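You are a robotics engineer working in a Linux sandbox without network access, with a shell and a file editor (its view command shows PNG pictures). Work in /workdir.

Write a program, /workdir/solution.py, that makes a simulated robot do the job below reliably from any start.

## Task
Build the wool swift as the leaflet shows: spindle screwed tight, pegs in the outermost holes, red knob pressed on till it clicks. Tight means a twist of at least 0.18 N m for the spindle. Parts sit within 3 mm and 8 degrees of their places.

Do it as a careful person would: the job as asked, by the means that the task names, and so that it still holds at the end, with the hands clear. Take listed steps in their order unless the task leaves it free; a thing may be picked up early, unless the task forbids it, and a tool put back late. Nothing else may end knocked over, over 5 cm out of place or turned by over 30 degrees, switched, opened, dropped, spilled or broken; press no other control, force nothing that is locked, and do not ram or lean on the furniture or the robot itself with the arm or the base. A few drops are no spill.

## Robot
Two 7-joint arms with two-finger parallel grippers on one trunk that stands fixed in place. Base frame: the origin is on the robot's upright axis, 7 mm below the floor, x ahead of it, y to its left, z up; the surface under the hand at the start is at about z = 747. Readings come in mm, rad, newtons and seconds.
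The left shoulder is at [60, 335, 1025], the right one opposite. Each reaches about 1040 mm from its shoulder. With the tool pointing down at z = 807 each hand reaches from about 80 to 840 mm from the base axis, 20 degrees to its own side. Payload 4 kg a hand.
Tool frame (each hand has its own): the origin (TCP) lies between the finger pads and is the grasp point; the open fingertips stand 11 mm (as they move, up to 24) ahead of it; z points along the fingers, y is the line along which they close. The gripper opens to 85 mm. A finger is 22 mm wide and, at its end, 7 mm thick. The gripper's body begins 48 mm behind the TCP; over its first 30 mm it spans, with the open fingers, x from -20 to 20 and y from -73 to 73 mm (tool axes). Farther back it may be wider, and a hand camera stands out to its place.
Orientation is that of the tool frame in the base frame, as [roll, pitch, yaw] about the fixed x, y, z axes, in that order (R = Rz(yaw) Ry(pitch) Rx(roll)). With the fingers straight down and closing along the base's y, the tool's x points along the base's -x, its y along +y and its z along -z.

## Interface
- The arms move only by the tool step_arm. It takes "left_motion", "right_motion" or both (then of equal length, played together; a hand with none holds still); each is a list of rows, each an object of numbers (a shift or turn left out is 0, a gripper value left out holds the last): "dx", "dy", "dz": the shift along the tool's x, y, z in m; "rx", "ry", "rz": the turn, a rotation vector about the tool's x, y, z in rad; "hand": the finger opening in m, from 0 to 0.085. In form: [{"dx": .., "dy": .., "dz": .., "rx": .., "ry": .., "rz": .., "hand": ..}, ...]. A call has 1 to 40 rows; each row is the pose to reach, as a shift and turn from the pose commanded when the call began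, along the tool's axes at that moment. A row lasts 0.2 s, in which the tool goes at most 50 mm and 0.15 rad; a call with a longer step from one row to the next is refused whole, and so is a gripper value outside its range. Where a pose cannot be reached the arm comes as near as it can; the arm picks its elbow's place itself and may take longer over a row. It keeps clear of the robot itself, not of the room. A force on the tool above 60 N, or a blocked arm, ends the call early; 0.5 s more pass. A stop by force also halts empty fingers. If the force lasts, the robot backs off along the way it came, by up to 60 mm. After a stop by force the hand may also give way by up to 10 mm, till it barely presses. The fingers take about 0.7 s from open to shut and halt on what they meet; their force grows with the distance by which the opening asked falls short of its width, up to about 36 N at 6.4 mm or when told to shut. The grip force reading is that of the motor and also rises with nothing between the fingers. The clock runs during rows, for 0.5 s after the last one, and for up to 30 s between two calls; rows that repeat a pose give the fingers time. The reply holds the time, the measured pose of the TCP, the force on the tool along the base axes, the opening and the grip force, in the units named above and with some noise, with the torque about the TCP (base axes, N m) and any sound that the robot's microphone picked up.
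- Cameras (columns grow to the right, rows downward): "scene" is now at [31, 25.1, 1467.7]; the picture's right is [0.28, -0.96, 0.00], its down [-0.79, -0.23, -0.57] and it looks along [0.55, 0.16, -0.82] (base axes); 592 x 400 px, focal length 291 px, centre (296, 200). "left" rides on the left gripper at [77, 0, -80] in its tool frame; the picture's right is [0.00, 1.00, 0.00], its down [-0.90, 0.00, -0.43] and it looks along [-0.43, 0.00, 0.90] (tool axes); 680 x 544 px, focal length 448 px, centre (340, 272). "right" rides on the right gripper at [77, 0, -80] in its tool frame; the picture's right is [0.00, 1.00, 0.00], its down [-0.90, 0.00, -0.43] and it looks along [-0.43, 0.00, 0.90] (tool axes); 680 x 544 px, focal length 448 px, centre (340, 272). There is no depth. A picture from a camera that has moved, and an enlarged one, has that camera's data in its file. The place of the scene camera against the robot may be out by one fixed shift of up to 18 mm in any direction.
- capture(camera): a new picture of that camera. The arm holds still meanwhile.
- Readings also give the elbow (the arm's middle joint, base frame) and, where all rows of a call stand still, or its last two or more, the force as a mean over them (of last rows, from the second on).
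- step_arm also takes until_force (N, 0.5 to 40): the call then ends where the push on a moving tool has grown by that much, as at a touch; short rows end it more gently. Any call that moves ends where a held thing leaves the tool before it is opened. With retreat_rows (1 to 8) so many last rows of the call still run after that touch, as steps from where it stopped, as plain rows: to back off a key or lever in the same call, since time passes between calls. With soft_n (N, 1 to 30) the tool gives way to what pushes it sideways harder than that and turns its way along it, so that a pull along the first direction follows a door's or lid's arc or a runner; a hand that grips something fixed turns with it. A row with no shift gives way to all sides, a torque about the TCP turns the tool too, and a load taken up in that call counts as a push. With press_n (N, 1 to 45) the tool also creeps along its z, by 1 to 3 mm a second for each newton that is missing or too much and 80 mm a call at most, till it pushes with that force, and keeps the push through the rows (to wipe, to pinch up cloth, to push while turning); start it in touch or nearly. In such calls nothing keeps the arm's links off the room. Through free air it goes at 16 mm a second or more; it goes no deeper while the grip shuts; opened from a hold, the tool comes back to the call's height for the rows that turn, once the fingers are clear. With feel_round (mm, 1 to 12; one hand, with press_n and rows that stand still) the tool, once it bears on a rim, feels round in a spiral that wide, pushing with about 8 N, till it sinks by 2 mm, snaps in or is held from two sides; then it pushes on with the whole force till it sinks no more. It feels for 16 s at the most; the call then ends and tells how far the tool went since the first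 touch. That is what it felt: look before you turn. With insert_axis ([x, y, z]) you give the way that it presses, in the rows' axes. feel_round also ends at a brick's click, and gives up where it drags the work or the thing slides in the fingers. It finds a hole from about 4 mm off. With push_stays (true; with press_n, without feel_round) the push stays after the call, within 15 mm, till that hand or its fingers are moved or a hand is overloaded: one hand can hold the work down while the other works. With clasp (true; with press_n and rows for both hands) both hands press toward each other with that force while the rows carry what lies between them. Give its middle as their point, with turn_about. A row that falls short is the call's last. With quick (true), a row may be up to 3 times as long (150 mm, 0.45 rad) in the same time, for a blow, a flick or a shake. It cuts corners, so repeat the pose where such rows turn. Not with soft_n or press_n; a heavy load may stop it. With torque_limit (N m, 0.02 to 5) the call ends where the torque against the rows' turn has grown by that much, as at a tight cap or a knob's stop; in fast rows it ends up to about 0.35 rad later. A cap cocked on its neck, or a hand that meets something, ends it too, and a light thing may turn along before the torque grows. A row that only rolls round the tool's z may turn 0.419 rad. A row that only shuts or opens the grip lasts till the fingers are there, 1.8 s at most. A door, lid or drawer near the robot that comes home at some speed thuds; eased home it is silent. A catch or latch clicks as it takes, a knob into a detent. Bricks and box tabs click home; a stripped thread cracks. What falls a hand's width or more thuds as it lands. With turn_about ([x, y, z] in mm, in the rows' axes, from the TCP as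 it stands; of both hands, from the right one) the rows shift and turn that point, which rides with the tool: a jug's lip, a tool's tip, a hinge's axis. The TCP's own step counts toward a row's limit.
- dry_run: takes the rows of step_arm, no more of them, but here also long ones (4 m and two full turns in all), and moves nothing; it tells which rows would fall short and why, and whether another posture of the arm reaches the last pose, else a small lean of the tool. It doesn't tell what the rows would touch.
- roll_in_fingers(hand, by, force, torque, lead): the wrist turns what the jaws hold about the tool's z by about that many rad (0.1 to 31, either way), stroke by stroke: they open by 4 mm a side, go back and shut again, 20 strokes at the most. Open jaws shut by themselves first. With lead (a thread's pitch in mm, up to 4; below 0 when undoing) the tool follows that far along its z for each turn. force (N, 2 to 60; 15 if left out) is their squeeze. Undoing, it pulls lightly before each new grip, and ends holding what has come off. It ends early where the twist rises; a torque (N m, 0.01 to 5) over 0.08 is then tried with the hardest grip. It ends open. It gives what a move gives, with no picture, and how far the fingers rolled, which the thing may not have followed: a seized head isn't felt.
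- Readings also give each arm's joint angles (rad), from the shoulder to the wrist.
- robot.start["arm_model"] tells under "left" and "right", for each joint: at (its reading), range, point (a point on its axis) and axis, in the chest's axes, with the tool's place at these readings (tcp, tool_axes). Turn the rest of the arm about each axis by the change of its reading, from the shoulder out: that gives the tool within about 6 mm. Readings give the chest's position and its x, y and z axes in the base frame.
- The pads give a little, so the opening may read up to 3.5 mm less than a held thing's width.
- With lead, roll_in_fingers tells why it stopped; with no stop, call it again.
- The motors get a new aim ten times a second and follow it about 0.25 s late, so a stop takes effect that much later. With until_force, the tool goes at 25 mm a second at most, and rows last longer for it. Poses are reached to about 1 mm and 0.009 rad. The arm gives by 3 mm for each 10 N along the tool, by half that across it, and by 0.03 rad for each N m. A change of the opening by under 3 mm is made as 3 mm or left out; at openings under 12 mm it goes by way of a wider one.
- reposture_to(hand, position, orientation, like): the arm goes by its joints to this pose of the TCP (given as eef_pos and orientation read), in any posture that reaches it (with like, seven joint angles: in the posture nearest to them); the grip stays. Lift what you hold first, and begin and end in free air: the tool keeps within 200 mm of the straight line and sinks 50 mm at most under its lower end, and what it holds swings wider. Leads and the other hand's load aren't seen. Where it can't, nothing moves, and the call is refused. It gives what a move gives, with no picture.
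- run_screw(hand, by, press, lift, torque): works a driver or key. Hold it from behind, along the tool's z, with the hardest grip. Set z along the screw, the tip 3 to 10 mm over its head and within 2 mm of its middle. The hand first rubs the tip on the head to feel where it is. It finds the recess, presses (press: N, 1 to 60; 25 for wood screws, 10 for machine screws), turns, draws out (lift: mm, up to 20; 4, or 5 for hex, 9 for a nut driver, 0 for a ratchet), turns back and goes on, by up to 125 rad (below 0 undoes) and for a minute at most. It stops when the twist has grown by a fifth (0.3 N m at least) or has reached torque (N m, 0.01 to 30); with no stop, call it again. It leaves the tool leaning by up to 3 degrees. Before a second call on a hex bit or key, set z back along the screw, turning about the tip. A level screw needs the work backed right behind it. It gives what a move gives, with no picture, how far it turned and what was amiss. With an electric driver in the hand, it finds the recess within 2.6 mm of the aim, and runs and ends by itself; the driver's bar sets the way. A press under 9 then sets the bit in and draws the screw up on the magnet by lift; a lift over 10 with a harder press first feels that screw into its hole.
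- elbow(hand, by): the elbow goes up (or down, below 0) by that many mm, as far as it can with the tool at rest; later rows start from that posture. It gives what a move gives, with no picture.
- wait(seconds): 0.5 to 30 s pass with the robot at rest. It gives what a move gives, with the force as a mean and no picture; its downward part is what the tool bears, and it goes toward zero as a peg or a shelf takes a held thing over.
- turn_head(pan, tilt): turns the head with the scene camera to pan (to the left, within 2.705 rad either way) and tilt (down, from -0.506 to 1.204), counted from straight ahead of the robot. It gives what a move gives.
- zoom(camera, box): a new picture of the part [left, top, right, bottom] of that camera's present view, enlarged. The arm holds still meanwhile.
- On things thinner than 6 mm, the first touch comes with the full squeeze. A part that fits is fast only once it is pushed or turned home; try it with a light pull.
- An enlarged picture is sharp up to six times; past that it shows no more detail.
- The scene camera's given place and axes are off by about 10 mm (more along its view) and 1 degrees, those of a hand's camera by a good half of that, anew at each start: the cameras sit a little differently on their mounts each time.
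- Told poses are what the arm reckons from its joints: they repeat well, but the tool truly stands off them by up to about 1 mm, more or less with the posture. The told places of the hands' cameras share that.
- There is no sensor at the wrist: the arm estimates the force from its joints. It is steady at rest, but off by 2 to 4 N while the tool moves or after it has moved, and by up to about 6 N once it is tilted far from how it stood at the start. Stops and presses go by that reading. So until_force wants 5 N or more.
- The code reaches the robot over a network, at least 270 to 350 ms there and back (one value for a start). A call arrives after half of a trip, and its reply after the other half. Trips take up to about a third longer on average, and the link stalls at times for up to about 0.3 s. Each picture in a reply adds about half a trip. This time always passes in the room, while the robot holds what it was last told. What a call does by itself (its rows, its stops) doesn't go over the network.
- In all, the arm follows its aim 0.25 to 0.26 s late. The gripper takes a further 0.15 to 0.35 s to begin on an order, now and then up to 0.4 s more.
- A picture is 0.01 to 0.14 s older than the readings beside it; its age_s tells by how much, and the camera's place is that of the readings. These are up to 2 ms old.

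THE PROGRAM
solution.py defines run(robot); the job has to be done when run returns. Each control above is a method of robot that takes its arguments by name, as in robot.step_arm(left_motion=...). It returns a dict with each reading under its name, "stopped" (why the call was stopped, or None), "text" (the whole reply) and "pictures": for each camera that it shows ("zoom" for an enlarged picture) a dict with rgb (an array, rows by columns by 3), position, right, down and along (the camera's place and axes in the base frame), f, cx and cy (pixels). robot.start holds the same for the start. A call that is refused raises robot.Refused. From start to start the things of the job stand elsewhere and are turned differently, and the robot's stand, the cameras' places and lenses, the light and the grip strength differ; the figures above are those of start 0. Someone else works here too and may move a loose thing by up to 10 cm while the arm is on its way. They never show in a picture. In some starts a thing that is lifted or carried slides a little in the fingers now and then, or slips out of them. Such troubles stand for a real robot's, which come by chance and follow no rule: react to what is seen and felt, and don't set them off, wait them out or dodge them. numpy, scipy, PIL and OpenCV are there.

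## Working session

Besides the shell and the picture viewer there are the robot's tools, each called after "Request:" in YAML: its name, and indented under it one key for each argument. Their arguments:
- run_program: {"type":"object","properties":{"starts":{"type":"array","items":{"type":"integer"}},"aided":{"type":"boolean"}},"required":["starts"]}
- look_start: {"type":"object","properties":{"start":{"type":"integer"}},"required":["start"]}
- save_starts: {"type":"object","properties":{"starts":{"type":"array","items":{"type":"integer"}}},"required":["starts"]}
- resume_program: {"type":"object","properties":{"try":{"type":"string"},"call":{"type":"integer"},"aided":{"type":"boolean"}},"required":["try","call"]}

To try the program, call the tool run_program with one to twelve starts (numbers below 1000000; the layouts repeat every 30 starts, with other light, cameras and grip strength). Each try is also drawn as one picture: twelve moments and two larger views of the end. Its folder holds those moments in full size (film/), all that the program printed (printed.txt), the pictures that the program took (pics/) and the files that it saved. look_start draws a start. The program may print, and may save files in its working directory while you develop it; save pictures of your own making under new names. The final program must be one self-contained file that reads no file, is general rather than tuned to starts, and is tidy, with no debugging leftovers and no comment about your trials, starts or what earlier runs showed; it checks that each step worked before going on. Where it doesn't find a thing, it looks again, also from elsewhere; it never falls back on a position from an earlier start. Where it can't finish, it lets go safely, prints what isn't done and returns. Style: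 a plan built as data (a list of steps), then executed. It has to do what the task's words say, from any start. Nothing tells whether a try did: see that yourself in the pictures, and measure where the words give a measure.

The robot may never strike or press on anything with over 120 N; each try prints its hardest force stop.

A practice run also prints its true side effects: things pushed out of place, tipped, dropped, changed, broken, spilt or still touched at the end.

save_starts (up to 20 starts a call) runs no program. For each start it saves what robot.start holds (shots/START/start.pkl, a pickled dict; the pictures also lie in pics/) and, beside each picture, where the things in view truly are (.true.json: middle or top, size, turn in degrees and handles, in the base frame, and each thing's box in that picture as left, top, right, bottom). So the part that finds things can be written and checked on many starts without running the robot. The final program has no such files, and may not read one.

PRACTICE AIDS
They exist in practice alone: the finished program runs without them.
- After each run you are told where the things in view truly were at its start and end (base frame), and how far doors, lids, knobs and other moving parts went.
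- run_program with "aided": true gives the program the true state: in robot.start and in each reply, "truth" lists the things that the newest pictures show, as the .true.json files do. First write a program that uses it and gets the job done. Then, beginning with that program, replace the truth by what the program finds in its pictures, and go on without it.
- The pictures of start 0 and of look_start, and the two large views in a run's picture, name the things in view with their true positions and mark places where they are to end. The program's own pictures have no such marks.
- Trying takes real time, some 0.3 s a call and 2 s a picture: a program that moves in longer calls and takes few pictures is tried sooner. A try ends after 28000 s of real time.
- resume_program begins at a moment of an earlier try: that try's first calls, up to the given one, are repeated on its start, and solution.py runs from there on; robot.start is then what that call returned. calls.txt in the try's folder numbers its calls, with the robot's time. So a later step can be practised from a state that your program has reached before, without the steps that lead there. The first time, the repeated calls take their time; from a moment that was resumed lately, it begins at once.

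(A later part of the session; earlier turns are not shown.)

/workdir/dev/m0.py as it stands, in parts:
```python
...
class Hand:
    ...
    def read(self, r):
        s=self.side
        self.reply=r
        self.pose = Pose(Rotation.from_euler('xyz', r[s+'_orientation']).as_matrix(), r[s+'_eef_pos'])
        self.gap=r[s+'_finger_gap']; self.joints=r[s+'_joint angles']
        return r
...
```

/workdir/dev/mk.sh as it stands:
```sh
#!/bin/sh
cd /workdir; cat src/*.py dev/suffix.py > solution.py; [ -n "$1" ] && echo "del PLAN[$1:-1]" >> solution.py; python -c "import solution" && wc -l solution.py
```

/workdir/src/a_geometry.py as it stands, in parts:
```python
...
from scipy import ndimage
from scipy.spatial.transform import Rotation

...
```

```bash
cd /workdir && sed -i 's/^from scipy.spatial.transform/from scipy.spatial import KDTree\nfrom scipy.spatial.transform/' src/a_geometry.py && cat > dev/lint.py <<'E'
import symtable,builtins,sys,re
src=open('/workdir/solution.py').read()
top=symtable.symtable(src,'s','exec'); G={s.get_name() for s in top.get_symbols() if s.is_assigned() or s.is_imported() or s.is_namespace()}|set(dir(builtins))
def walk(t):
    for s in t.get_symbols():
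        if s.is_global() and s.get_name() not in G: print('undefined',s.get_name(),t.get_name())
    for c in t.get_children(): walk(c)
walk(top)
main=src.split('# ================= DEV')[0]
for n in set(re.findall(r'def (\w+)',main))|set(re.findall(r'^([A-Z_]+)',main,re.M)):
    if len(re.findall(r'\b'+n+r'\b',main))==1 and n!='run' and not n.startswith('__'): print('unused',n)
for i,l in enumerate(main.split('\n')):
    if len(l)>120: print('long',i+1)
E
sed -i 's/wc -l solution.py/python dev\/lint.py; wc -l solution.py/' dev/mk.sh; dev/mk.sh; wc -l src/*; cat runs/017_start23/trace.txt
```

```text
long 705
1401 solution.py
  131 src/a_geometry.py
  114 src/b_parts.py
  268 src/c_vision.py
  146 src/d_hand.py
  185 src/e_bench.py
  158 src/f_handling.py
  315 src/g_build.py
 1317 total
1 1     wait r [429.4, -333.6, 1061.5] F [0.0, -0.1, 0.0] g 85.3 {'seconds': 0.5} 
3 3     wait r [429.4, -333.6, 1061.5] F [0.0, 0.0, 0.0] g 85.3 {'seconds': 0.5} 
4 3 STEP find the parts cpu 0
7 12     turn r [329.8, -450.0, 1117.0] F [0.2, 0.7, 0.5] g 85.3 {'pan': 0.05, 'tilt': 0.9} 
22 34  examine base [547.8  16.1 757.2] True [547.9   7.6 731.3] h88.1 t0.1
24 38  examine foot [565.4 212.5 755.5] True [563.2 203.8 732.5] h9.1 t1.6
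26 42  examine lower arm [546.4 320.  756.4] True [545.9 311.  731.7] h0.2 t0.8
28 47  examine upper arm [482.  399.9 756.5] True [481.3 390.5 731.9] h-0.0 t0.9
31 55  examine block [ 508.9 -346.7  752.5] True [ 507.9 -354.1  733.5] h84.0 t0.1
33 57   see block  ok 0.83 [ 508.1 -354.2  733.2] h84.0 t0.1 d [ 0.3 -0.2 -0.3] [-0.  0.  0.] ERR [ 0.2 -0.2 -1.8]
33 57   see washer  ok 1.00 [ 510.  -384.5  753.3] h-96.0 t0.1 d [0.1 1.1 0.1] [0.1 0.  0. ] ERR [ 0.  -0.5  0.8]
33 57   see knob  ok 0.88 [ 576.7 -391.6  753.1] h-96.0 t0.0 d [0.1 0.9 0. ] [-0.  -0.1  0. ] ERR [-0.3 -0.6  1.1]
33 57   see peg 1  ok 0.87 [ 437.  -312.6  739.3] h-96.0 t0.7 d [-0.1  0.  -0. ] [-0.2  0.6  0. ] ERR [ 0.6 -1.4  1.2]
33 57   see peg 2  ok 0.77 [ 486.8 -317.7  739.2] h-96.0 t0.9 d [-0.1  0.1  0. ] [ 0.5  0.7 -0. ] ERR [ 0.5 -1.2  1.2]
33 57   see peg 3  ok 0.93 [ 536.6 -322.9  739.2] h-96.0 t0.7 d [0.1 0.1 0. ] [ 0.3 -0.7 -0. ] ERR [-1.  -1.2  1.1]
33 57   see peg 4  ok 0.83 [ 586.4 -328.2  739. ] h-96.0 t1.1 d [ 0.1  0.  -0. ] [-0.3 -1.1  0. ] ERR [-1.6 -0.9  1. ]
35 64     turn r [329.2, -450.7, 1116.9] F [-0.1, -0.5, 0.7] g 85.3 {'pan': 0.05, 'tilt': 0.9} 
42 71  examine spindle [ 401.6 -194.1  750.5] True [ 399.1 -149.   750.7] h4.4 t89.6
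42 71 STEP lay the base where there is room cpu 13
42 71 END cpu 13
```

Request:
run_program:
  starts: [23]
  aided: true

```text
start 23: the program ran to its end; ended at 282 s after 147 calls; force stops 0; side effects: none; picture: runs/018_start23/film.png
truly, at the start (base frame, mm): swift base middle [548.0, 8.0, 741.0], turned 88.0 degrees; cross foot middle [563.0, 203.0, 741.0], turned 9.0 degrees; thick washer middle [510.0, -384.0, 757.0], turned 174.0 degrees; swift arm middle [545.0, 311.0, 740.0], turned 0.0 degrees; swift arm middle [481.0, 390.0, 740.0], turned 0.0 degrees; skein peg middle [437.0, -311.0, 794.0], turned 174.0 degrees; skein peg middle [487.0, -317.0, 794.0], turned 174.0 degrees; skein peg middle [537.0, -322.0, 794.0], turned 174.0 degrees; skein peg middle [587.0, -327.0, 794.0], turned 174.0 degrees; spindle middle [404.0, -193.0, 751.0], turned 5.0 degrees; red knob middle [577.0, -391.0, 763.0], turned -96.0 degrees; drilled block middle [508.0, -354.0, 745.0], turned -96.0 degrees; leaflet middle [806.0, -63.0, 865.0], turned -101.0 degrees
truly, at the end (base frame, mm): swift base middle [471.0, 0.0, 741.0], turned 120.0 degrees; cross foot middle [470.0, 0.0, 741.0], turned 31.0 degrees; thick washer middle [510.0, -384.0, 757.0], turned 174.0 degrees; swift arm middle [545.0, 311.0, 740.0], turned 0.0 degrees; swift arm middle [481.0, 390.0, 740.0], turned 0.0 degrees; skein peg middle [437.0, -311.0, 794.0], turned 174.0 degrees; skein peg middle [487.0, -317.0, 794.0], turned 174.0 degrees; skein peg middle [537.0, -322.0, 794.0], turned 174.0 degrees; skein peg middle [587.0, -327.0, 794.0], turned 174.0 degrees; spindle middle [404.0, -193.0, 751.0], turned 5.0 degrees; red knob middle [577.0, -391.0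, 763.0], turned -96.0 degrees; drilled block middle [508.0, -354.0, 745.0], turned -96.0 degrees; leaflet middle [806.0, -63.0, 865.0], turned -101.0 degrees
cross the foot over the base: the foot is not seen in its place
cross the foot over the base: the foot is not seen in its place
cross the foot over the base: the foot is not seen in its place
 self.covers(part)))
  File "solution.py", line 407, in best_match
    for match in matches:
                 ^^^^^^^
  File "solution.py", line 512, in search
    if shape.notch_up is None or shape.notch_up == shows_notch(view, shape, match.pose):
                                                   ~~~~~~~~~~~^^^^^^^^^^^^^^^^^^^^^^^^^
  File "solution.py", line 437, in shows_notch
    light = view.tints(view.project(pose @ np.dstack([x, y, 0 * x + shape.size[2]])))[..., 2]
                                    ~~~~~^~~~~~~~~~~~~~~~~~~~~~~~~~~~~~~~~~~~~~~~~~
ValueError: matmul: Input operand 0 does not have enough dimensions (has 0, gufunc core with signature (n?,k),(k,m?)->(n?,m?) requires 1)
```

```bash
cd /workdir && sed -n '19,62p' runs/018_start23/trace.txt | cut -c1-170; ls runs/018_start23/*.jpg
```

```text
40 69 STEP lay the base where there is room cpu 13
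40 69  site [470.    0.  731.8] h30.0 t0.0 table 731.8 [2, 7] [ -0.8  -8.8 -16.4]
40 69  pick base
43 79   see base  ok 1.00 [547.8   8.5 731.4] h88.1 t0.2 d [-0.1  0.6 -0.2] [-0.2 -0.  -0. ] ERR [-0.1  0.6 -0.6]
46 87     step l [548.3, 43.5, 756.6] F [0.4, 0.5, 1.1] g 52.5 {'until_force': 8} 
46 87    short -0.3
47 89     step l [548.9, 43.4, 757.4] F [-0.2, 0.0, 2.3] g 29.9  
48 91  picked left [549.1  43.8 787.1] h-91.9 t0.1 twist -57/-61
50 93   see base HELD ok 0.96 [468.9   0.2 767. ] h119.8 t0.3 d [-0.4 -0.  -0.2] [ 0.   0.1 -0. ] ERR [-0.1  0.2 -1. ]
52 98     step l [453.3, 29.6, 757.3] F [0.2, -0.9, 0.6] g 29.9 {'until_force': 6} 
52 98    short 0.5
55 102   see base  ok 1.00 [470.9  -0.7 731.7] h120.3 t0.3 d [ 0.1 -0.4 -0.3] [-0. -0.  0.] ERR [-0.2  0.3 -0.3]
55 102 STEP cross the foot over the base cpu 14
55 102  pick foot
58 108   see foot  ok 1.00 [563.5 203.6 732.5] h9.0 t1.5 d [ 0.3 -0.3 -0. ] [-0.  -0.3 -0.1] ERR [0.4 0.4 0.5]
62 117     step l [508.7, 194.8, 757.6] F [1.2, 0.5, 0.2] g 52.5 {'until_force': 8} 
62 117    short -0.2
63 119     step l [508.7, 194.6, 758.1] F [1.5, 0.7, 0.0] g 29.9  
64 121  picked left [508.9 194.3 788.5] h8.7 t1.3 twist 10/29
64 121  insert foot
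66 124   see foot HELD ok 0.77 [493.9 -40.  782.4] h30.6 t0.6 d [-0.  -0.1  1. ] [-0.  -0.5 -0.1] ERR [-0.   0.1 -0.6]
66 124   see base  ok 0.87 [470.4  -0.6 731.5] h120.5 t0.6 d [-0.4  0.1 -0.2] [-0.4  0.1  0.2] ERR [-0.6  0.5 -0.5]
68 127   see foot HELD ok 0.78 [470.9  -0.4 763.9] h30.6 t0.7 d [0.2 0.  0.3] [-0.   0.1 -0. ] ERR [-0.2 -0.3 -0.1]
68 127   see base  FAIL 0.25 [467.3   4.2 729.8] h120.4 t0.6 d [-3.1  4.8 -1.7] [ 0.1  0.2 -0. ] ERR [-3.7  5.3 -2.2]
70 133     step l [423.2, -28.6, 758.5] F [0.2, -0.5, 4.0] g 29.9 {'until_force': 7.0} 
70 133    short 2.9
70 133  inserted [423.2 -28.6 758.5] h30.6 t0.6 [0.5 0.7]
76 148   see base  FAIL 0.57 [470.6  -1.1 730.7] h120.3 t0.6 d [ 0.2 -0.5 -0.8] [ 0.1  0.  -0.1] ERR [-0.4 -1.  -1.3]
76 148 TROUBLE the foot is not seen in its place
77 150     wait r [428.4, 20.9, 910.0] F [-1.7, -0.5, 1.6] g 85.3 {'seconds': 0.5} 
78 151     wait r [428.4, 20.9, 910.0] F [-1.6, -0.4, 1.6] g 85.3 {'seconds': 0.5} 
80 155   see base  ok 0.99 [470.6  -0.5 730.8] h120.5 t0.7 d [ 0.2  0.1 -0.6] [-0.   0.   0.1] ERR [-0.4 -0.4 -1.1]
80 155  examine base [470.4  -0.5 751.8] True [470.6  -0.5 730.8] h120.5 t0.7
82 157   see foot  ok 0.89 [470.6  -1.2 732.1] h30.6 t0.7 d [-0.4 -0.8 -0.1] [-0.   0.  -0.3] ERR [ 0.5 -1.1  0.1]
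82 157  examine foot [470.9  -0.4 751.8] True [470.6  -1.2 732.1] h30.6 t0.7
86 167   see lower arm  ok 1.00 [545.4 311.  732.1] h0.2 t0.8 d [-0.2  0.1  0.3] [-0.  -0.1 -0. ] ERR [ 0.4 -0.1  0.1]
86 167  examine lower arm [545.6 310.8 751.8] True [545.4 311.  732.1] h0.2 t0.8
88 169   see upper arm  ok 1.00 [481.3 390.6 732. ] h0.0 t0.9 d [-0.3 -0.1  0.2] [ 0.  -0.1  0. ] ERR [0.3 0.5 0. ]
88 169  examine upper arm [481.6 390.7 751.8] True [481.3 390.6 732. ] h0.0 t0.9
91 176   see block  ok 1.00 [ 507.9 -354.2  733.2] h-96.0 t0.1 d [-0.3 -0.   0. ] [ 0.  0. -0.] ERR [-0.  -0.2 -1.8]
91 176  examine block [ 508.2 -354.2  751.8] True [ 507.9 -354.2  733.2] h-96.0 t0.1
93 180   see spindle  ok 0.99 [ 399.4 -148.7  750.6] h4.4 t89.4 d [-0.  0. -0.] [ 0.2  0.  -0.1] ERR [-1.2 -0.1 -0.8]
93 180  examine spindle [ 402.8 -193.1  751.8] True [ 399.4 -148.7  750.6] h4.4 t89.4
95 184   see block  ok 1.00 [ 507.9 -353.9  733.1] h-96.0 t0.1 d [-0.   0.3 -0.2] [0. 0. 0.] ERR [-0.1  0.1 -1.9]
runs/018_start23/fit_066_foot.jpg
runs/018_start23/fit_068_base.jpg
runs/018_start23/fit_068_foot.jpg
runs/018_start23/fit_076_base.jpg
runs/018_start23/fit_097_base.jpg
runs/018_start23/fit_117_base.jpg
runs/018_start23/fit_121_base.jpg
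runs/018_start23/fit_123_foot.jpg
runs/018_start23/fit_133_foot.jpg
runs/018_start23/fit_135_foot.jpg
runs/018_start23/fit_137_foot.jpg
runs/018_start23/fit_139_foot.jpg
runs/018_start23/fit_141_foot.jpg
runs/018_start23/fit_143_foot.jpg
runs/018_start23/fit_145_foot.jpg
runs/018_start23/fit_147_foot.jpg
```

```bash
cd /workdir && wc -l src/*.py dev/*.py dev/mk.sh && cat src/a_geometry.py src/b_parts.py
```

```text
  131 src/a_geometry.py
  114 src/b_parts.py
  268 src/c_vision.py
  146 src/d_hand.py
  185 src/e_bench.py
  158 src/f_handling.py
  315 src/g_build.py
   42 dev/lib.py
   13 dev/lint.py
   81 dev/m0.py
   15 dev/mont.py
   84 dev/suffix.py
   23 dev/t1.py
   16 dev/t2.py
   25 dev/t3.py
   40 dev/t4.py
   28 dev/t5.py
   18 dev/t6.py
   34 dev/t7.py
   11 dev/truth.py
   39 dev/x0.py
   60 dev/x1.py
    2 dev/mk.sh
 1848 total
"""Builds the wool swift in the leaflet's order. Lengths are in mm, angles in degrees."""
import itertools
from contextlib import suppress
from dataclasses import dataclass

import cv2
import numpy as np
from scipy import ndimage
from scipy.spatial import KDTree
from scipy.spatial.transform import Rotation

# ---------------------------------------------------------------- geometry

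UP = np.array([0.0, 0.0, 1.0])


class Trouble(Exception):
    """Something did not go as planned; the step may be tried again."""


class NoWay(Trouble):
    """No pose or path within reach and clear of everything was found."""


class Pose:
    """A rigid placement: axes R and origin p."""

    def __init__(self, R=None, p=(0, 0, 0)):
        self.R = np.eye(3) if R is None else np.asarray(R, float)
        self.p = np.asarray(p, float)

    def __matmul__(self, other):
        if isinstance(other, Pose):
            return Pose(self.R @ other.R, self.R @ other.p + self.p)
        return np.asarray(other, float) @ self.R.T + self.p

    x = property(lambda self: self.R[:, 0])
    y = property(lambda self: self.R[:, 1])
    z = property(lambda self: self.R[:, 2])
    inv = property(lambda self: Pose(self.R.T, -self.R.T @ self.p))
    heading = property(lambda self: bearing(self.x))
    tilt = property(lambda self: angle_between(self.z, UP))

    def shifted(self, by):
        return Pose(self.R, self.p + by)

    def raised(self, by):
        return self.shifted(by * UP)

    def nudged(self, change):
        """Shifted (mm) and turned (rad) by six numbers, in its own axes."""
        return self @ Pose(turn(change[3:]), change[:3])


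def turn(vector):
    return cv2.Rodrigues(np.array(vector, float))[0]


def turn_vector(R):
    return Rotation.from_matrix(R).as_rotvec()


def norm(v):
    return np.linalg.norm(v, axis=-1)


def unit(v):
    return v / np.maximum(norm(v), 1e-9)[..., None]


def towards(heading):
    a = np.radians(heading)
    return np.stack([np.cos(a), np.sin(a), 0 * a], -1)


def bearing(v):
    return np.degrees(np.arctan2(v[1], v[0]))


def wrap(angle, period=360):
    return (angle + period / 2) % period - period / 2


def angle_between(a, b):
    return np.degrees(np.arccos(np.clip(unit(a) @ unit(b), -1, 1)))


def swing(a, b):
    """The least turn that takes direction a to direction b, as a vector."""
    return unit(np.cross(a, b)) * np.radians(angle_between(a, b))


def level(p, heading=0.0):
    return Pose(turn(UP * np.radians(heading)), p)


def pointing_down(p, heading, lean=0.0):
    """A tool pose with the camera's side towards heading; a positive lean raises the camera."""
    return level(p, heading) @ Pose(np.diag([1.0, -1, -1]) @ turn([0, np.radians(lean), 0]))


def blend(a, b, step, laps=0):
    """Poses on the straight way from a to b, at most a step apart, with so many extra turns about their z."""
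    tip = swing(a.z, b.z)
    rest = a.R.T @ turn(tip).T @ b.R
    roll = np.arctan2(rest[1, 0], rest[0, 0]) + 2 * np.pi * laps
    count = int(max(norm(b.p - a.p) / step, np.hypot(norm(tip), roll) / np.clip(step / 300, 0.05, 0.13))) + 1
    return [Pose(turn(tip * s) @ a.R @ turn(UP * roll * s), a.p + s * (b.p - a.p))
            for s in np.arange(1, count + 1) / count]


def box_distance(points, boxes):
    """Signed distance of each point to the nearest of the boxes, given as (low, high) corners."""
    out = np.maximum(boxes[:, 0] - points[:, None], points[:, None] - boxes[:, 1])
    return (norm(np.maximum(out, 0)) + np.minimum(out.max(-1), 0)).min(1)


def box_corners(boxes):
    return np.array([c for box in boxes for c in itertools.product(*box.T)])


def behind_boxes(eye, points, boxes):
    """Which of the points the boxes hide from the eye."""
    ray = (points - eye + 1e-9)[:, None]
    a, b = (boxes[:, 0] - eye) / ray, (boxes[:, 1] - eye) / ray
    enter, leave = np.minimum(a, b).max(-1), np.maximum(a, b).min(-1)
    return ((enter < leave) & (enter > 0) & (enter < 0.995)).any(1)


def grown(boxes, by):
    return boxes + np.array([[-by], [by]])


# ---------------------------------------------------------------- the kit

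# Redness, yellowness and brightness beside the table's, then how far each of them strays.
DARK_WOOD = np.array([[0.45, 0.28, -0.65], [0.16, 0.35, 1.2]])
LIGHT_WOOD = np.array([[0.27, 0.27, -0.28], [0.08, 0.15, 0.8]])
BLOCK_WOOD = np.array([[0.41, 0.38, -0.55], [0.14, 0.25, 1.2]])
PEG_WOOD = np.array([[0.38, 0.12, -1.25], [0.22, 0.20, 0.4]])
WHITE = np.array([[0.04, 0.00, 0.15], [0.06, 0.10, 0.3]])
RED = np.array([[1.10, -0.06, -0.80], [0.33, 0.25, 1.0]])
BLACK = np.array([[0.02, -0.05, -1.40], [0.20, 0.30, 0.4]])
BARE_TABLE = np.array([[-0.01, 0.00, -0.10], [0.04, 0.09, 0.8]])
HOLE_STRAY = np.array([0.15, 0.25, 0.3])
TINT_AXES = np.array([[1, -1, 0], [0, 1, -1], [1 / 3, 1 / 3, 1 / 3]]).T

OUTER_HOLE = 210.0
ANY_HEADING = range(0, 360, 15)


@dataclass(eq=False)
class Shape:
    """A part's form, with its origin under its middle and z up as it is fitted."""
    pieces: list                # convex pieces, each as its corners
    tint: np.ndarray
    rims: list = ()             # the rims of its holes, seen from above
    faint: list = ()            # more pieces, too faint to look for
    is_round: bool = False
    notch_up: bool = None
    rests: tuple = (0,)         # the rolls about its x in which it may lie on the table
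    pinch: tuple = None         # the height and width where it is gripped, and how far the fingertips pass that

    def __post_init__(self):
        pieces = [*self.pieces, *self.faint]
        self.corners = np.vstack(pieces)
        self.boxes = np.array([(piece.min(0), piece.max(0)) for piece in pieces])
        self.size = np.ptp(self.corners, axis=0)
        self.middle = UP * self.size[2] / 2
        if self.is_round:
            self.skin = np.vstack([np.vstack(spaced(*np.split(piece[::2], 2))) for piece in pieces])
        else:
            self.skin = np.array([p for box in self.boxes for p in itertools.product(*map(spaced, *box))])

    def resting(self, roll):
        """The pose in which it lies, rolled so far about its x, with its middle over the origin."""
        pose = Pose(turn([np.radians(roll), 0, 0])) @ Pose(p=-self.middle)
        return pose.raised(-(pose @ self.corners)[:, 2].min())


def spaced(a, b):
    return np.linspace(a, b, int(np.max(abs(b - a)) / 10) + 2)


def ring(z, radius, x=0.0):
    return radius * towards(np.arange(32) * 360 / 32) + (x, 0, z)


def turned(*profile):
    """The pieces of a lathe-turned form, given by (height, radius) pairs."""
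    return [np.vstack([ring(*a), ring(*b)]) for a, b in itertools.pairwise(profile) if b[0] > a[0]]


def slab(x0, x1, width, z0, z1):
    return box_corners(np.array([[(x0, -width / 2, z0), (x1, width / 2, z1)]], float))


def bar(length, height, tint, notch_up, bore, peg_holes=()):
    cuts = np.linspace(15.5, length / 2, 4)
    pieces = [slab(side * a, side * b, 30, 0, height) for a, b in itertools.pairwise(cuts) for side in (1, -1)]
    low, high = (0, height / 2) if notch_up else (height / 2, height)
    rims = [ring(high, bore / 2)] + [ring(height, 4.9, side * x) for x in peg_holes for side in (1, -1)]
    return Shape(pieces + [slab(-15.5, 15.5, 30, low, high)], tint, rims, notch_up=notch_up,
                 pinch=(height / 2, 30, height / 2 - 2))


def crossed(under, over):
    across = level((0, 0, 0), 90)
    return Shape(under.pieces + [across @ piece for piece in over.pieces], under.tint,
                 under.rims[1:] + [across @ rim for rim in over.rims], pinch=under.pinch)


BASE = bar(270, 18, DARK_WOOD, True, 12.0)
FOOT = bar(270, 18, DARK_WOOD, False, 6.8)
LOWER_ARM = bar(460, 16, LIGHT_WOOD, True, 8.5, (130, 170, OUTER_HOLE))
UPPER_ARM = bar(460, 16, LIGHT_WOOD, False, 8.5, (130, 170, OUTER_HOLE))
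SPINDLE = Shape(turned((0, 2.8), (13, 2.8), (13, 14.8), (23, 14.8), (26, 12.8), (33, 18.7), (53, 18.7)), DARK_WOOD,
                faint=turned((53, 4), (89, 4)), is_round=True, rests=(90,), pinch=(43, 38, 10))
WASHER = Shape(turned((0, 21), (9, 21)), WHITE, is_round=True, pinch=(4.5, 42, 3.5))
KNOB = Shape(turned((0, 11), (17, 11), (22, 7)), RED, is_round=True, rests=(0, 90, 180), pinch=(11, 22, 7))
PEG = Shape(turned((0, 3), (2, 4.5), (14, 4.5), (14, 9), (26, 9), (34, 7), (88, 7), (96, 9), (106, 9), (112, 5.5)),
            PEG_WOOD, is_round=True, rests=(90,), pinch=(60, 14, 16))
BLOCK = Shape([slab(-60, 60, 200, 0, 20)], BLOCK_WOOD)

PEGS = [f"peg {k + 1}" for k in range(4)]
KIT = {"base": BASE, "foot": FOOT, "lower arm": LOWER_ARM, "upper arm": UPPER_ARM, "block": BLOCK,
       "washer": WASHER, "knob": KNOB, **dict.fromkeys(PEGS, PEG), "spindle": SPINDLE}
PLACES_ON_BLOCK = {"washer": (31, 5, 20), "knob": (31, 72, 20),
                   **{name: (-34, y, 6) for name, y in zip(PEGS, (-75, -25, 25, 75))}}


@dataclass(eq=False)
class Part:
    """A part and where it is: on its carrier (a hand or another part), or else in the room."""
    name: str
    shape: Shape
    place: Pose = None
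    carrier: object = None

    pose = property(lambda self: self.carrier.pose @ self.place if self.carrier else self.place)
    middle = property(lambda self: self.pose @ self.shape.middle)
    skin = property(lambda self: self.pose @ self.shape.skin)

    def put(self, pose, carrier=None):
        self.place, self.carrier = carrier.pose.inv @ pose if carrier else pose, carrier
```

```bash
cd /workdir && cat src/c_vision.py
```

```text
# ---------------------------------------------------------------- seeing

SEEN = 0.6          # the share of an outline that has to lie on a picture's edges
EDGE_BIAS = 0.3     # pixels by which outlines look shrunk


class View:
    """A picture and its camera."""

    def __init__(self, picture):
        self.eye = Pose(np.column_stack([picture[k] for k in ("right", "down", "along")]), picture["position"])
        self.f, self.centre = picture["f"], np.array([picture["cx"], picture["cy"]]) - 0.5
        self.image = cv2.GaussianBlur(np.asarray(picture["rgb"], np.float32) ** 1.5, (0, 0), 0.7) + 1
        self.size = np.array(self.image.shape[1::-1])
        self.table_tint, self.covers = 0.0, []

    def project(self, points):
        local = self.eye.inv @ points
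        return self.f * local[..., :2] / np.maximum(local[..., 2:], 1e-3) + self.centre

    def faces(self, points):
        return ((points - self.eye.p) @ self.eye.z).min() > 15

    def shows(self, points, covers=()):
        """Which points are in the picture and not behind a cover, given as (pose, boxes)."""
        pixels = self.project(points)
        seen = ((pixels > 3) & (pixels < self.size - 4)).all(-1)
        for pose, boxes in [*self.covers, *covers]:
            seen[seen] = ~behind_boxes(pose.inv @ self.eye.p, pose.inv @ points[seen], boxes)
        return seen

    def light(self, pixels):
        return cv2.remap(self.image, np.clip(pixels, -1, 9999).astype(np.float32), None, cv2.INTER_LINEAR,
                         borderMode=cv2.BORDER_REPLICATE)

    def tints(self, pixels):
        """Redness, yellowness and brightness beside the table's, at a table of pixels."""
        return tints_of(self.light(pixels)) - self.table_tint

    def greenest_tint(self):
        """The tint of the table, which is the least red of the bright things."""
        tints = tints_of(cv2.blur(self.image, (7, 7))[::7, ::7].reshape(-1, 3))
        tints = tints[tints[:, 2] > np.percentile(tints[:, 2], 90) - 0.5]
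        return np.median(tints[tints[:, 0] < np.percentile(tints[:, 0], 10) + 0.025], 0)


def tints_of(light):
    return np.log(light ** (2 / 3) + 10) @ TINT_AXES


def unlikeness(tints, model):
    return norm((tints - model[0]) / model[1])


def likeness(tints, model):
    return 1 / (1 + (unlikeness(tints, model) / 2.1) ** 8)


def along_loop(loop, pixels, spacing):
    """Evenly spaced points of a closed loop, with its outward normals in the picture."""
    sides = np.roll(pixels, -1, 0) - pixels
    run = np.r_[0, np.cumsum(norm(sides))]
    at = np.arange(spacing / 2, run[-1], spacing)
    k = np.searchsorted(run, at) - 1
    share = (at - run[k]) / (run[k + 1] - run[k])
    normals = unit(sides[k, ::-1] * (1, -1))
    normals *= np.sign(np.sum(normals * (pixels[k] - pixels.mean(0))))
    return loop[k] + share[:, None] * (np.roll(loop, -1, 0)[k] - loop[k]), normals


def outline(shape, pose, view, covers):
    """Points on the visible silhouette and hole rims, normals away from the material, and which are rims."""
    mask = np.zeros(view.size[::-1], np.uint8)
    found = [(np.zeros((0, 3)), np.zeros((0, 2)))]
    for corners in filter(view.faces, (pose @ piece for piece in shape.pieces)):
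        pixels = view.project(corners)
        hull = cv2.convexHull(pixels.astype(np.float32), returnPoints=False)[:, 0]
        cv2.fillConvexPoly(mask, np.round(pixels[hull] * 16).astype(np.int32), 1, shift=4)
        found.append(along_loop(corners[hull], pixels[hull], np.clip(norm(np.ptp(pixels, axis=0)) / 25, 2, 9)))
    edges = sum(len(points) for points, _ in found)
    found += [along_loop(rim, view.project(rim), 2.0) for rim in filter(view.faces, (pose @ r for r in shape.rims))]
    points, normals = map(np.vstack, zip(*found))
    is_rim = np.arange(len(points)) >= edges
    normals[is_rim] *= -1
    x, y = np.clip(np.round(view.project(points) + 2 * normals), 0, view.size - 1).astype(int).T
    keep = mask[y, x] == 0
    keep[is_rim] = view.shows(points[is_rim], [(pose, shape.boxes)])
    keep[keep] = view.shows(points[keep], covers)
    return points[keep], normals[keep], is_rim[keep]


def find_edges(view, points, normals, is_rim, tint, reach):
    """How far along each normal the material really ends (pixels), and how clearly (0 to 1)."""
    pixels, normals = view.project(points)[:, None], normals[:, None]
    stray = np.where(is_rim[:, None], HOLE_STRAY, tint[1])[:, None]
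    steps = np.arange(-reach - 3, reach + 4)
    tints = view.tints(pixels + steps[:, None] * normals)
    inner, outer = tints[:, :-6], tints[:, 6:]
    drop = (inner - outer) / HOLE_STRAY
    leaving = np.where(is_rim[:, None], norm(drop) + drop[..., 2], unlikeness(outer, tint) - unlikeness(inner, tint))
    change = norm((tints[:, 4:-2] - tints[:, 2:-4]) / stray)
    clarity = likeness(inner, tint) * np.clip(leaving / 0.7, 0, 1) * change ** 2 / (change ** 2 + 0.25)
    best = np.argmax(clarity * (1 - 0.25 * (steps[3:-3] / reach) ** 2), 1)

    near = (best - reach)[:, None] + np.linspace(-3, 3, 25)
    colours = view.light(pixels + near[..., None] * normals)
    colours = colours / colours.mean(1, keepdims=True) @ TINT_AXES / stray
    colours -= colours[:, -1:]
    material = np.sum(colours * colours[:, :1], -1) / (norm(colours[:, :1]) ** 2 + 1e-6)
    halfway = near[:, 0] + 0.25 * (np.clip(3 * material - 1, 0, 1).sum(1) - 0.5)
    return halfway + EDGE_BIAS, clarity[np.arange(len(best)), best]


def levers(view, points, normals, frame):
    """How the points move along their normals in the picture as they are nudged in the frame's axes."""
    local = view.eye.inv @ points
    depth = local[:, 2:]
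    pull = view.f / depth * np.c_[normals, -np.sum(normals * local[:, :2] / depth, 1)] @ view.eye.R.T @ frame.R
    return np.c_[pull, np.cross(frame.inv @ points, pull)]


@dataclass
class Match:
    """Where a thing was seen, and which share of its outline agrees with that."""
    pose: Pose = None
    support: float = 0.0


def fit(shape, guess, view, slack, covers=(), frame=None, reach=12):
    """Moves a shape from the guess till its outline lies on the picture's edges.

    slack tells how far it may be off along and about the axes of the frame, which is given in the shape's own.
    """
    frame = frame or guess.inv @ level(guess @ shape.middle, guess.heading)
    spread = np.r_[slack[:3], np.radians(slack[3:]), 0.25]
    state = np.zeros(7)
    for reach in [max(3, round(reach * 0.7 ** k)) for k in (0, 0, 1, 2, 3, 4, 6, 8)] + [2]:
        nudge, swell = np.split(state * spread, [6])
        pose = guess @ frame.nudged(nudge) @ frame.inv
        points, normals, is_rim = outline(shape, pose, view, covers)
        if len(points) < 16:
            return Match(guess)
        offsets, clarity = find_edges(view, points, normals, is_rim, shape.tint, reach)
        offsets -= swell
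        pulls = levers(view, points, normals, pose @ frame)
        slopes = np.c_[pulls, np.ones(len(points))] * spread
        step = np.zeros(7)
        for scale in np.maximum(1.0, reach / np.array([1, 1.5, 2, 3])):
            weighed = slopes.T * clarity / (1 + ((offsets - slopes @ step) / scale) ** 2) ** 2 / max(reach, 3)
            step = np.linalg.solve(weighed @ slopes + np.eye(7), weighed @ offsets - state)
        state += step
    # The long edges of a bar agree wherever it is slid along them, so x and y each need their own support.
    agrees, pulls = (abs(offsets) < 1.6) & (clarity > 0.25), pulls[:, :2] ** 2
    return Match(pose, min(agrees.mean(), 0.15 + min(agrees @ pulls / (pulls.sum(0) + 3 * pulls.max()))))


def best_match(matches, enough=0.85):
    """The best of the matches; it looks no further once one is good enough."""
    best = Match()
    for match in matches:
        best = max(best, match, key=lambda m: m.support)
        if best.support >= enough:
            break
    return best


def nearby(slack):
    """Shifts to start a fit from, the smallest first."""
    shifts = itertools.product(*[(0, -1.5 * s, 1.5 * s) if s >= 3 else (0,) for s in slack[:3]])
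    return sorted(np.array(list(shifts)), key=norm)


def tool_in_picture(view, tool):
    """Where the picture shows the tool, by the black rubber faces of its open fingers."""
    rim = [(11, -26, 0), *((6.7, 7.2, 0) + 4.3 * towards(np.linspace(0, 90, 6)))]
    pad = np.array([(side * x, y, z) for x, z, _ in rim for side in (1, -1) for y in (42.75, 44.35)])
    pads, roots = Shape([pad, pad * (1, -1, 1)], BLACK), np.array([[(-15, -50, -30), (15, 50, -22)]])

    def fit_pads(match):
        for reach in (30, 10):
            match = fit(pads, match.pose, view, (5, 5, 5, 1, 1, 1), [(match.pose, roots)], Pose(), reach)
        return match

    return best_match(fit_pads(Match(tool @ Pose(p=shift))) for shift in nearby((4, 4, 4)))


def shows_notch(view, shape, pose):
    """Whether the top of a bar is broken by the dark lines of a notch."""
    x, y = np.meshgrid(np.arange(-40, 40, 0.5), (-9, -7, 7, 9))
    light = view.tints(view.project(pose @ np.dstack([x, y, 0 * x + shape.size[2]])))[..., 2]
    dips = ndimage.uniform_filter1d(ndimage.grey_closing(light, (1, 90)) - light, 4)
    return np.sort(dips[:, 30:130].max(1))[1] > 0.11


def top_view(view, low, high, height, cell):
    """The tints on a level plane, on a grid from low to high (x, y), where they are seen, and the grid."""
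    x, y = np.mgrid[low[0]:high[0]:cell, low[1]:high[1]:cell]
    grid = np.dstack([x, y, np.full(x.shape, height)])
    return view.tints(view.project(grid)), view.shows(grid), grid


class Table:
    """The table top as some views show it, and the other things that stand on it, as points to keep off."""
    LOW, HIGH, CELL = np.array([100, -950]), np.array([1300, 1000]), 5.0

    def __init__(self, views, height, covers=()):
        self.height = height
        bare = other = False
        for view in views:
            tints, seen, grid = top_view(view, self.LOW, self.HIGH, height, self.CELL)
            bare = bare | seen & (unlikeness(cv2.blur(tints, (3, 3)), BARE_TABLE) < 1)
            other = other | view.shows(grid, covers)
        labels, count = ndimage.label(ndimage.binary_opening(bare, iterations=2))
        if not count:
            raise Trouble("the table is not in sight")
        cells = np.argwhere(labels.T == 1 + np.argmax(np.bincount(labels.ravel())[1:])).astype(np.int32)
        top = cv2.fillConvexPoly(np.zeros(bare.shape, np.uint8), cv2.convexHull(cells), 1)
        self.inset = ndimage.distance_transform_edt(top) * self.CELL
        self.bounds = grid[top > 0].min(0), grid[top > 0].max(0)
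        other = ndimage.binary_opening(other & ~bare & (self.inset > 20), np.ones((9, 9)))
        # Such a thing may rise as steeply as the leaflet does from its front edge.
        rise = np.minimum(15 + 2 * self.CELL * np.cumsum(other, 0), 280)[..., None] * UP
        self.clutter = np.vstack([(grid + share * rise)[::2, ::3][other[::2, ::3]] for share in (0.4, 1)])

    def bears(self, points, margin=0.0):
        """Which points lie over the table, so far from its edges."""
        cells = np.clip((points[..., :2] - self.LOW) / self.CELL + 0.5, 0, np.array(self.inset.shape) - 1).astype(int)
        return self.inset[cells[..., 0], cells[..., 1]] > margin


def likely_places(shape, rest, view, table, bounds, covers):
    """Level frames on the table in which something of this footprint and colour may be resting."""
    cell = 2.0 if shape.is_round else 3.0
    tints, seen, grid = top_view(view, *bounds, table.height + (rest @ shape.middle)[2], cell)
    like = np.where(seen, likeness(tints, shape.tint), 0.3).astype(np.float32)
    half = int(norm(shape.size) / 2 / cell) + 8
    best, headings = np.zeros(like.shape), np.zeros(like.shape)
    for heading in range(0, 180, 12 if shape.is_round else 2):
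        stamp = np.zeros((2 * half + 1,) * 2, np.uint8)
        for piece in shape.pieces:
            flat = (level((0, 0, 0), heading) @ rest @ piece)[:, 1::-1] / cell + half
            cv2.fillConvexPoly(stamp, cv2.convexHull(np.round(flat * 16).astype(np.int32)), 1, shift=4)
        away = cv2.distanceTransform(1 - stamp, cv2.DIST_L2, 3) * cell
        around = (away > 4) & (away < 14)
        for half_turns in (0, 1) if shape.is_round else (0,):
            score = cv2.filter2D(like, -1, np.rot90(stamp / stamp.sum() - around / around.sum(), 2 * half_turns))
            headings[score > best] = heading + 180 * half_turns
            best = np.maximum(best, score)
    peaks = (best == ndimage.maximum_filter(best, 15)) & (best > 0.2)
    peaks[peaks] = table.bears(grid[peaks]) & view.shows(grid[peaks], covers)
    order = np.argsort(-best[peaks])[:5]
    return [level((x, y, table.height), h) for (x, y, _), h in zip(grid[peaks][order], headings[peaks][order])]


def search(shape, view, table, bounds, height_slack, covers):
    """Matches of a loose part that lies somewhere on the table in this picture."""
    for roll in shape.rests:
        rest = shape.resting(roll)
        slack = (8, 8, 1, 6 if roll == 90 else 0, 0, 15) if shape.is_round else (8, 8, height_slack, 1, 1, 4)
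        for place in likely_places(shape, rest, view, table, bounds, covers):
            guesses = [place @ rest]
            if roll == 90:
                guesses.append(place @ level((0, 0, 0), 180) @ rest)
            match = best_match(fit(shape, guess, view, slack, covers) for guess in guesses)
            if shape.notch_up is None or shape.notch_up == shows_notch(view, shape, match.pose):
                yield match
```

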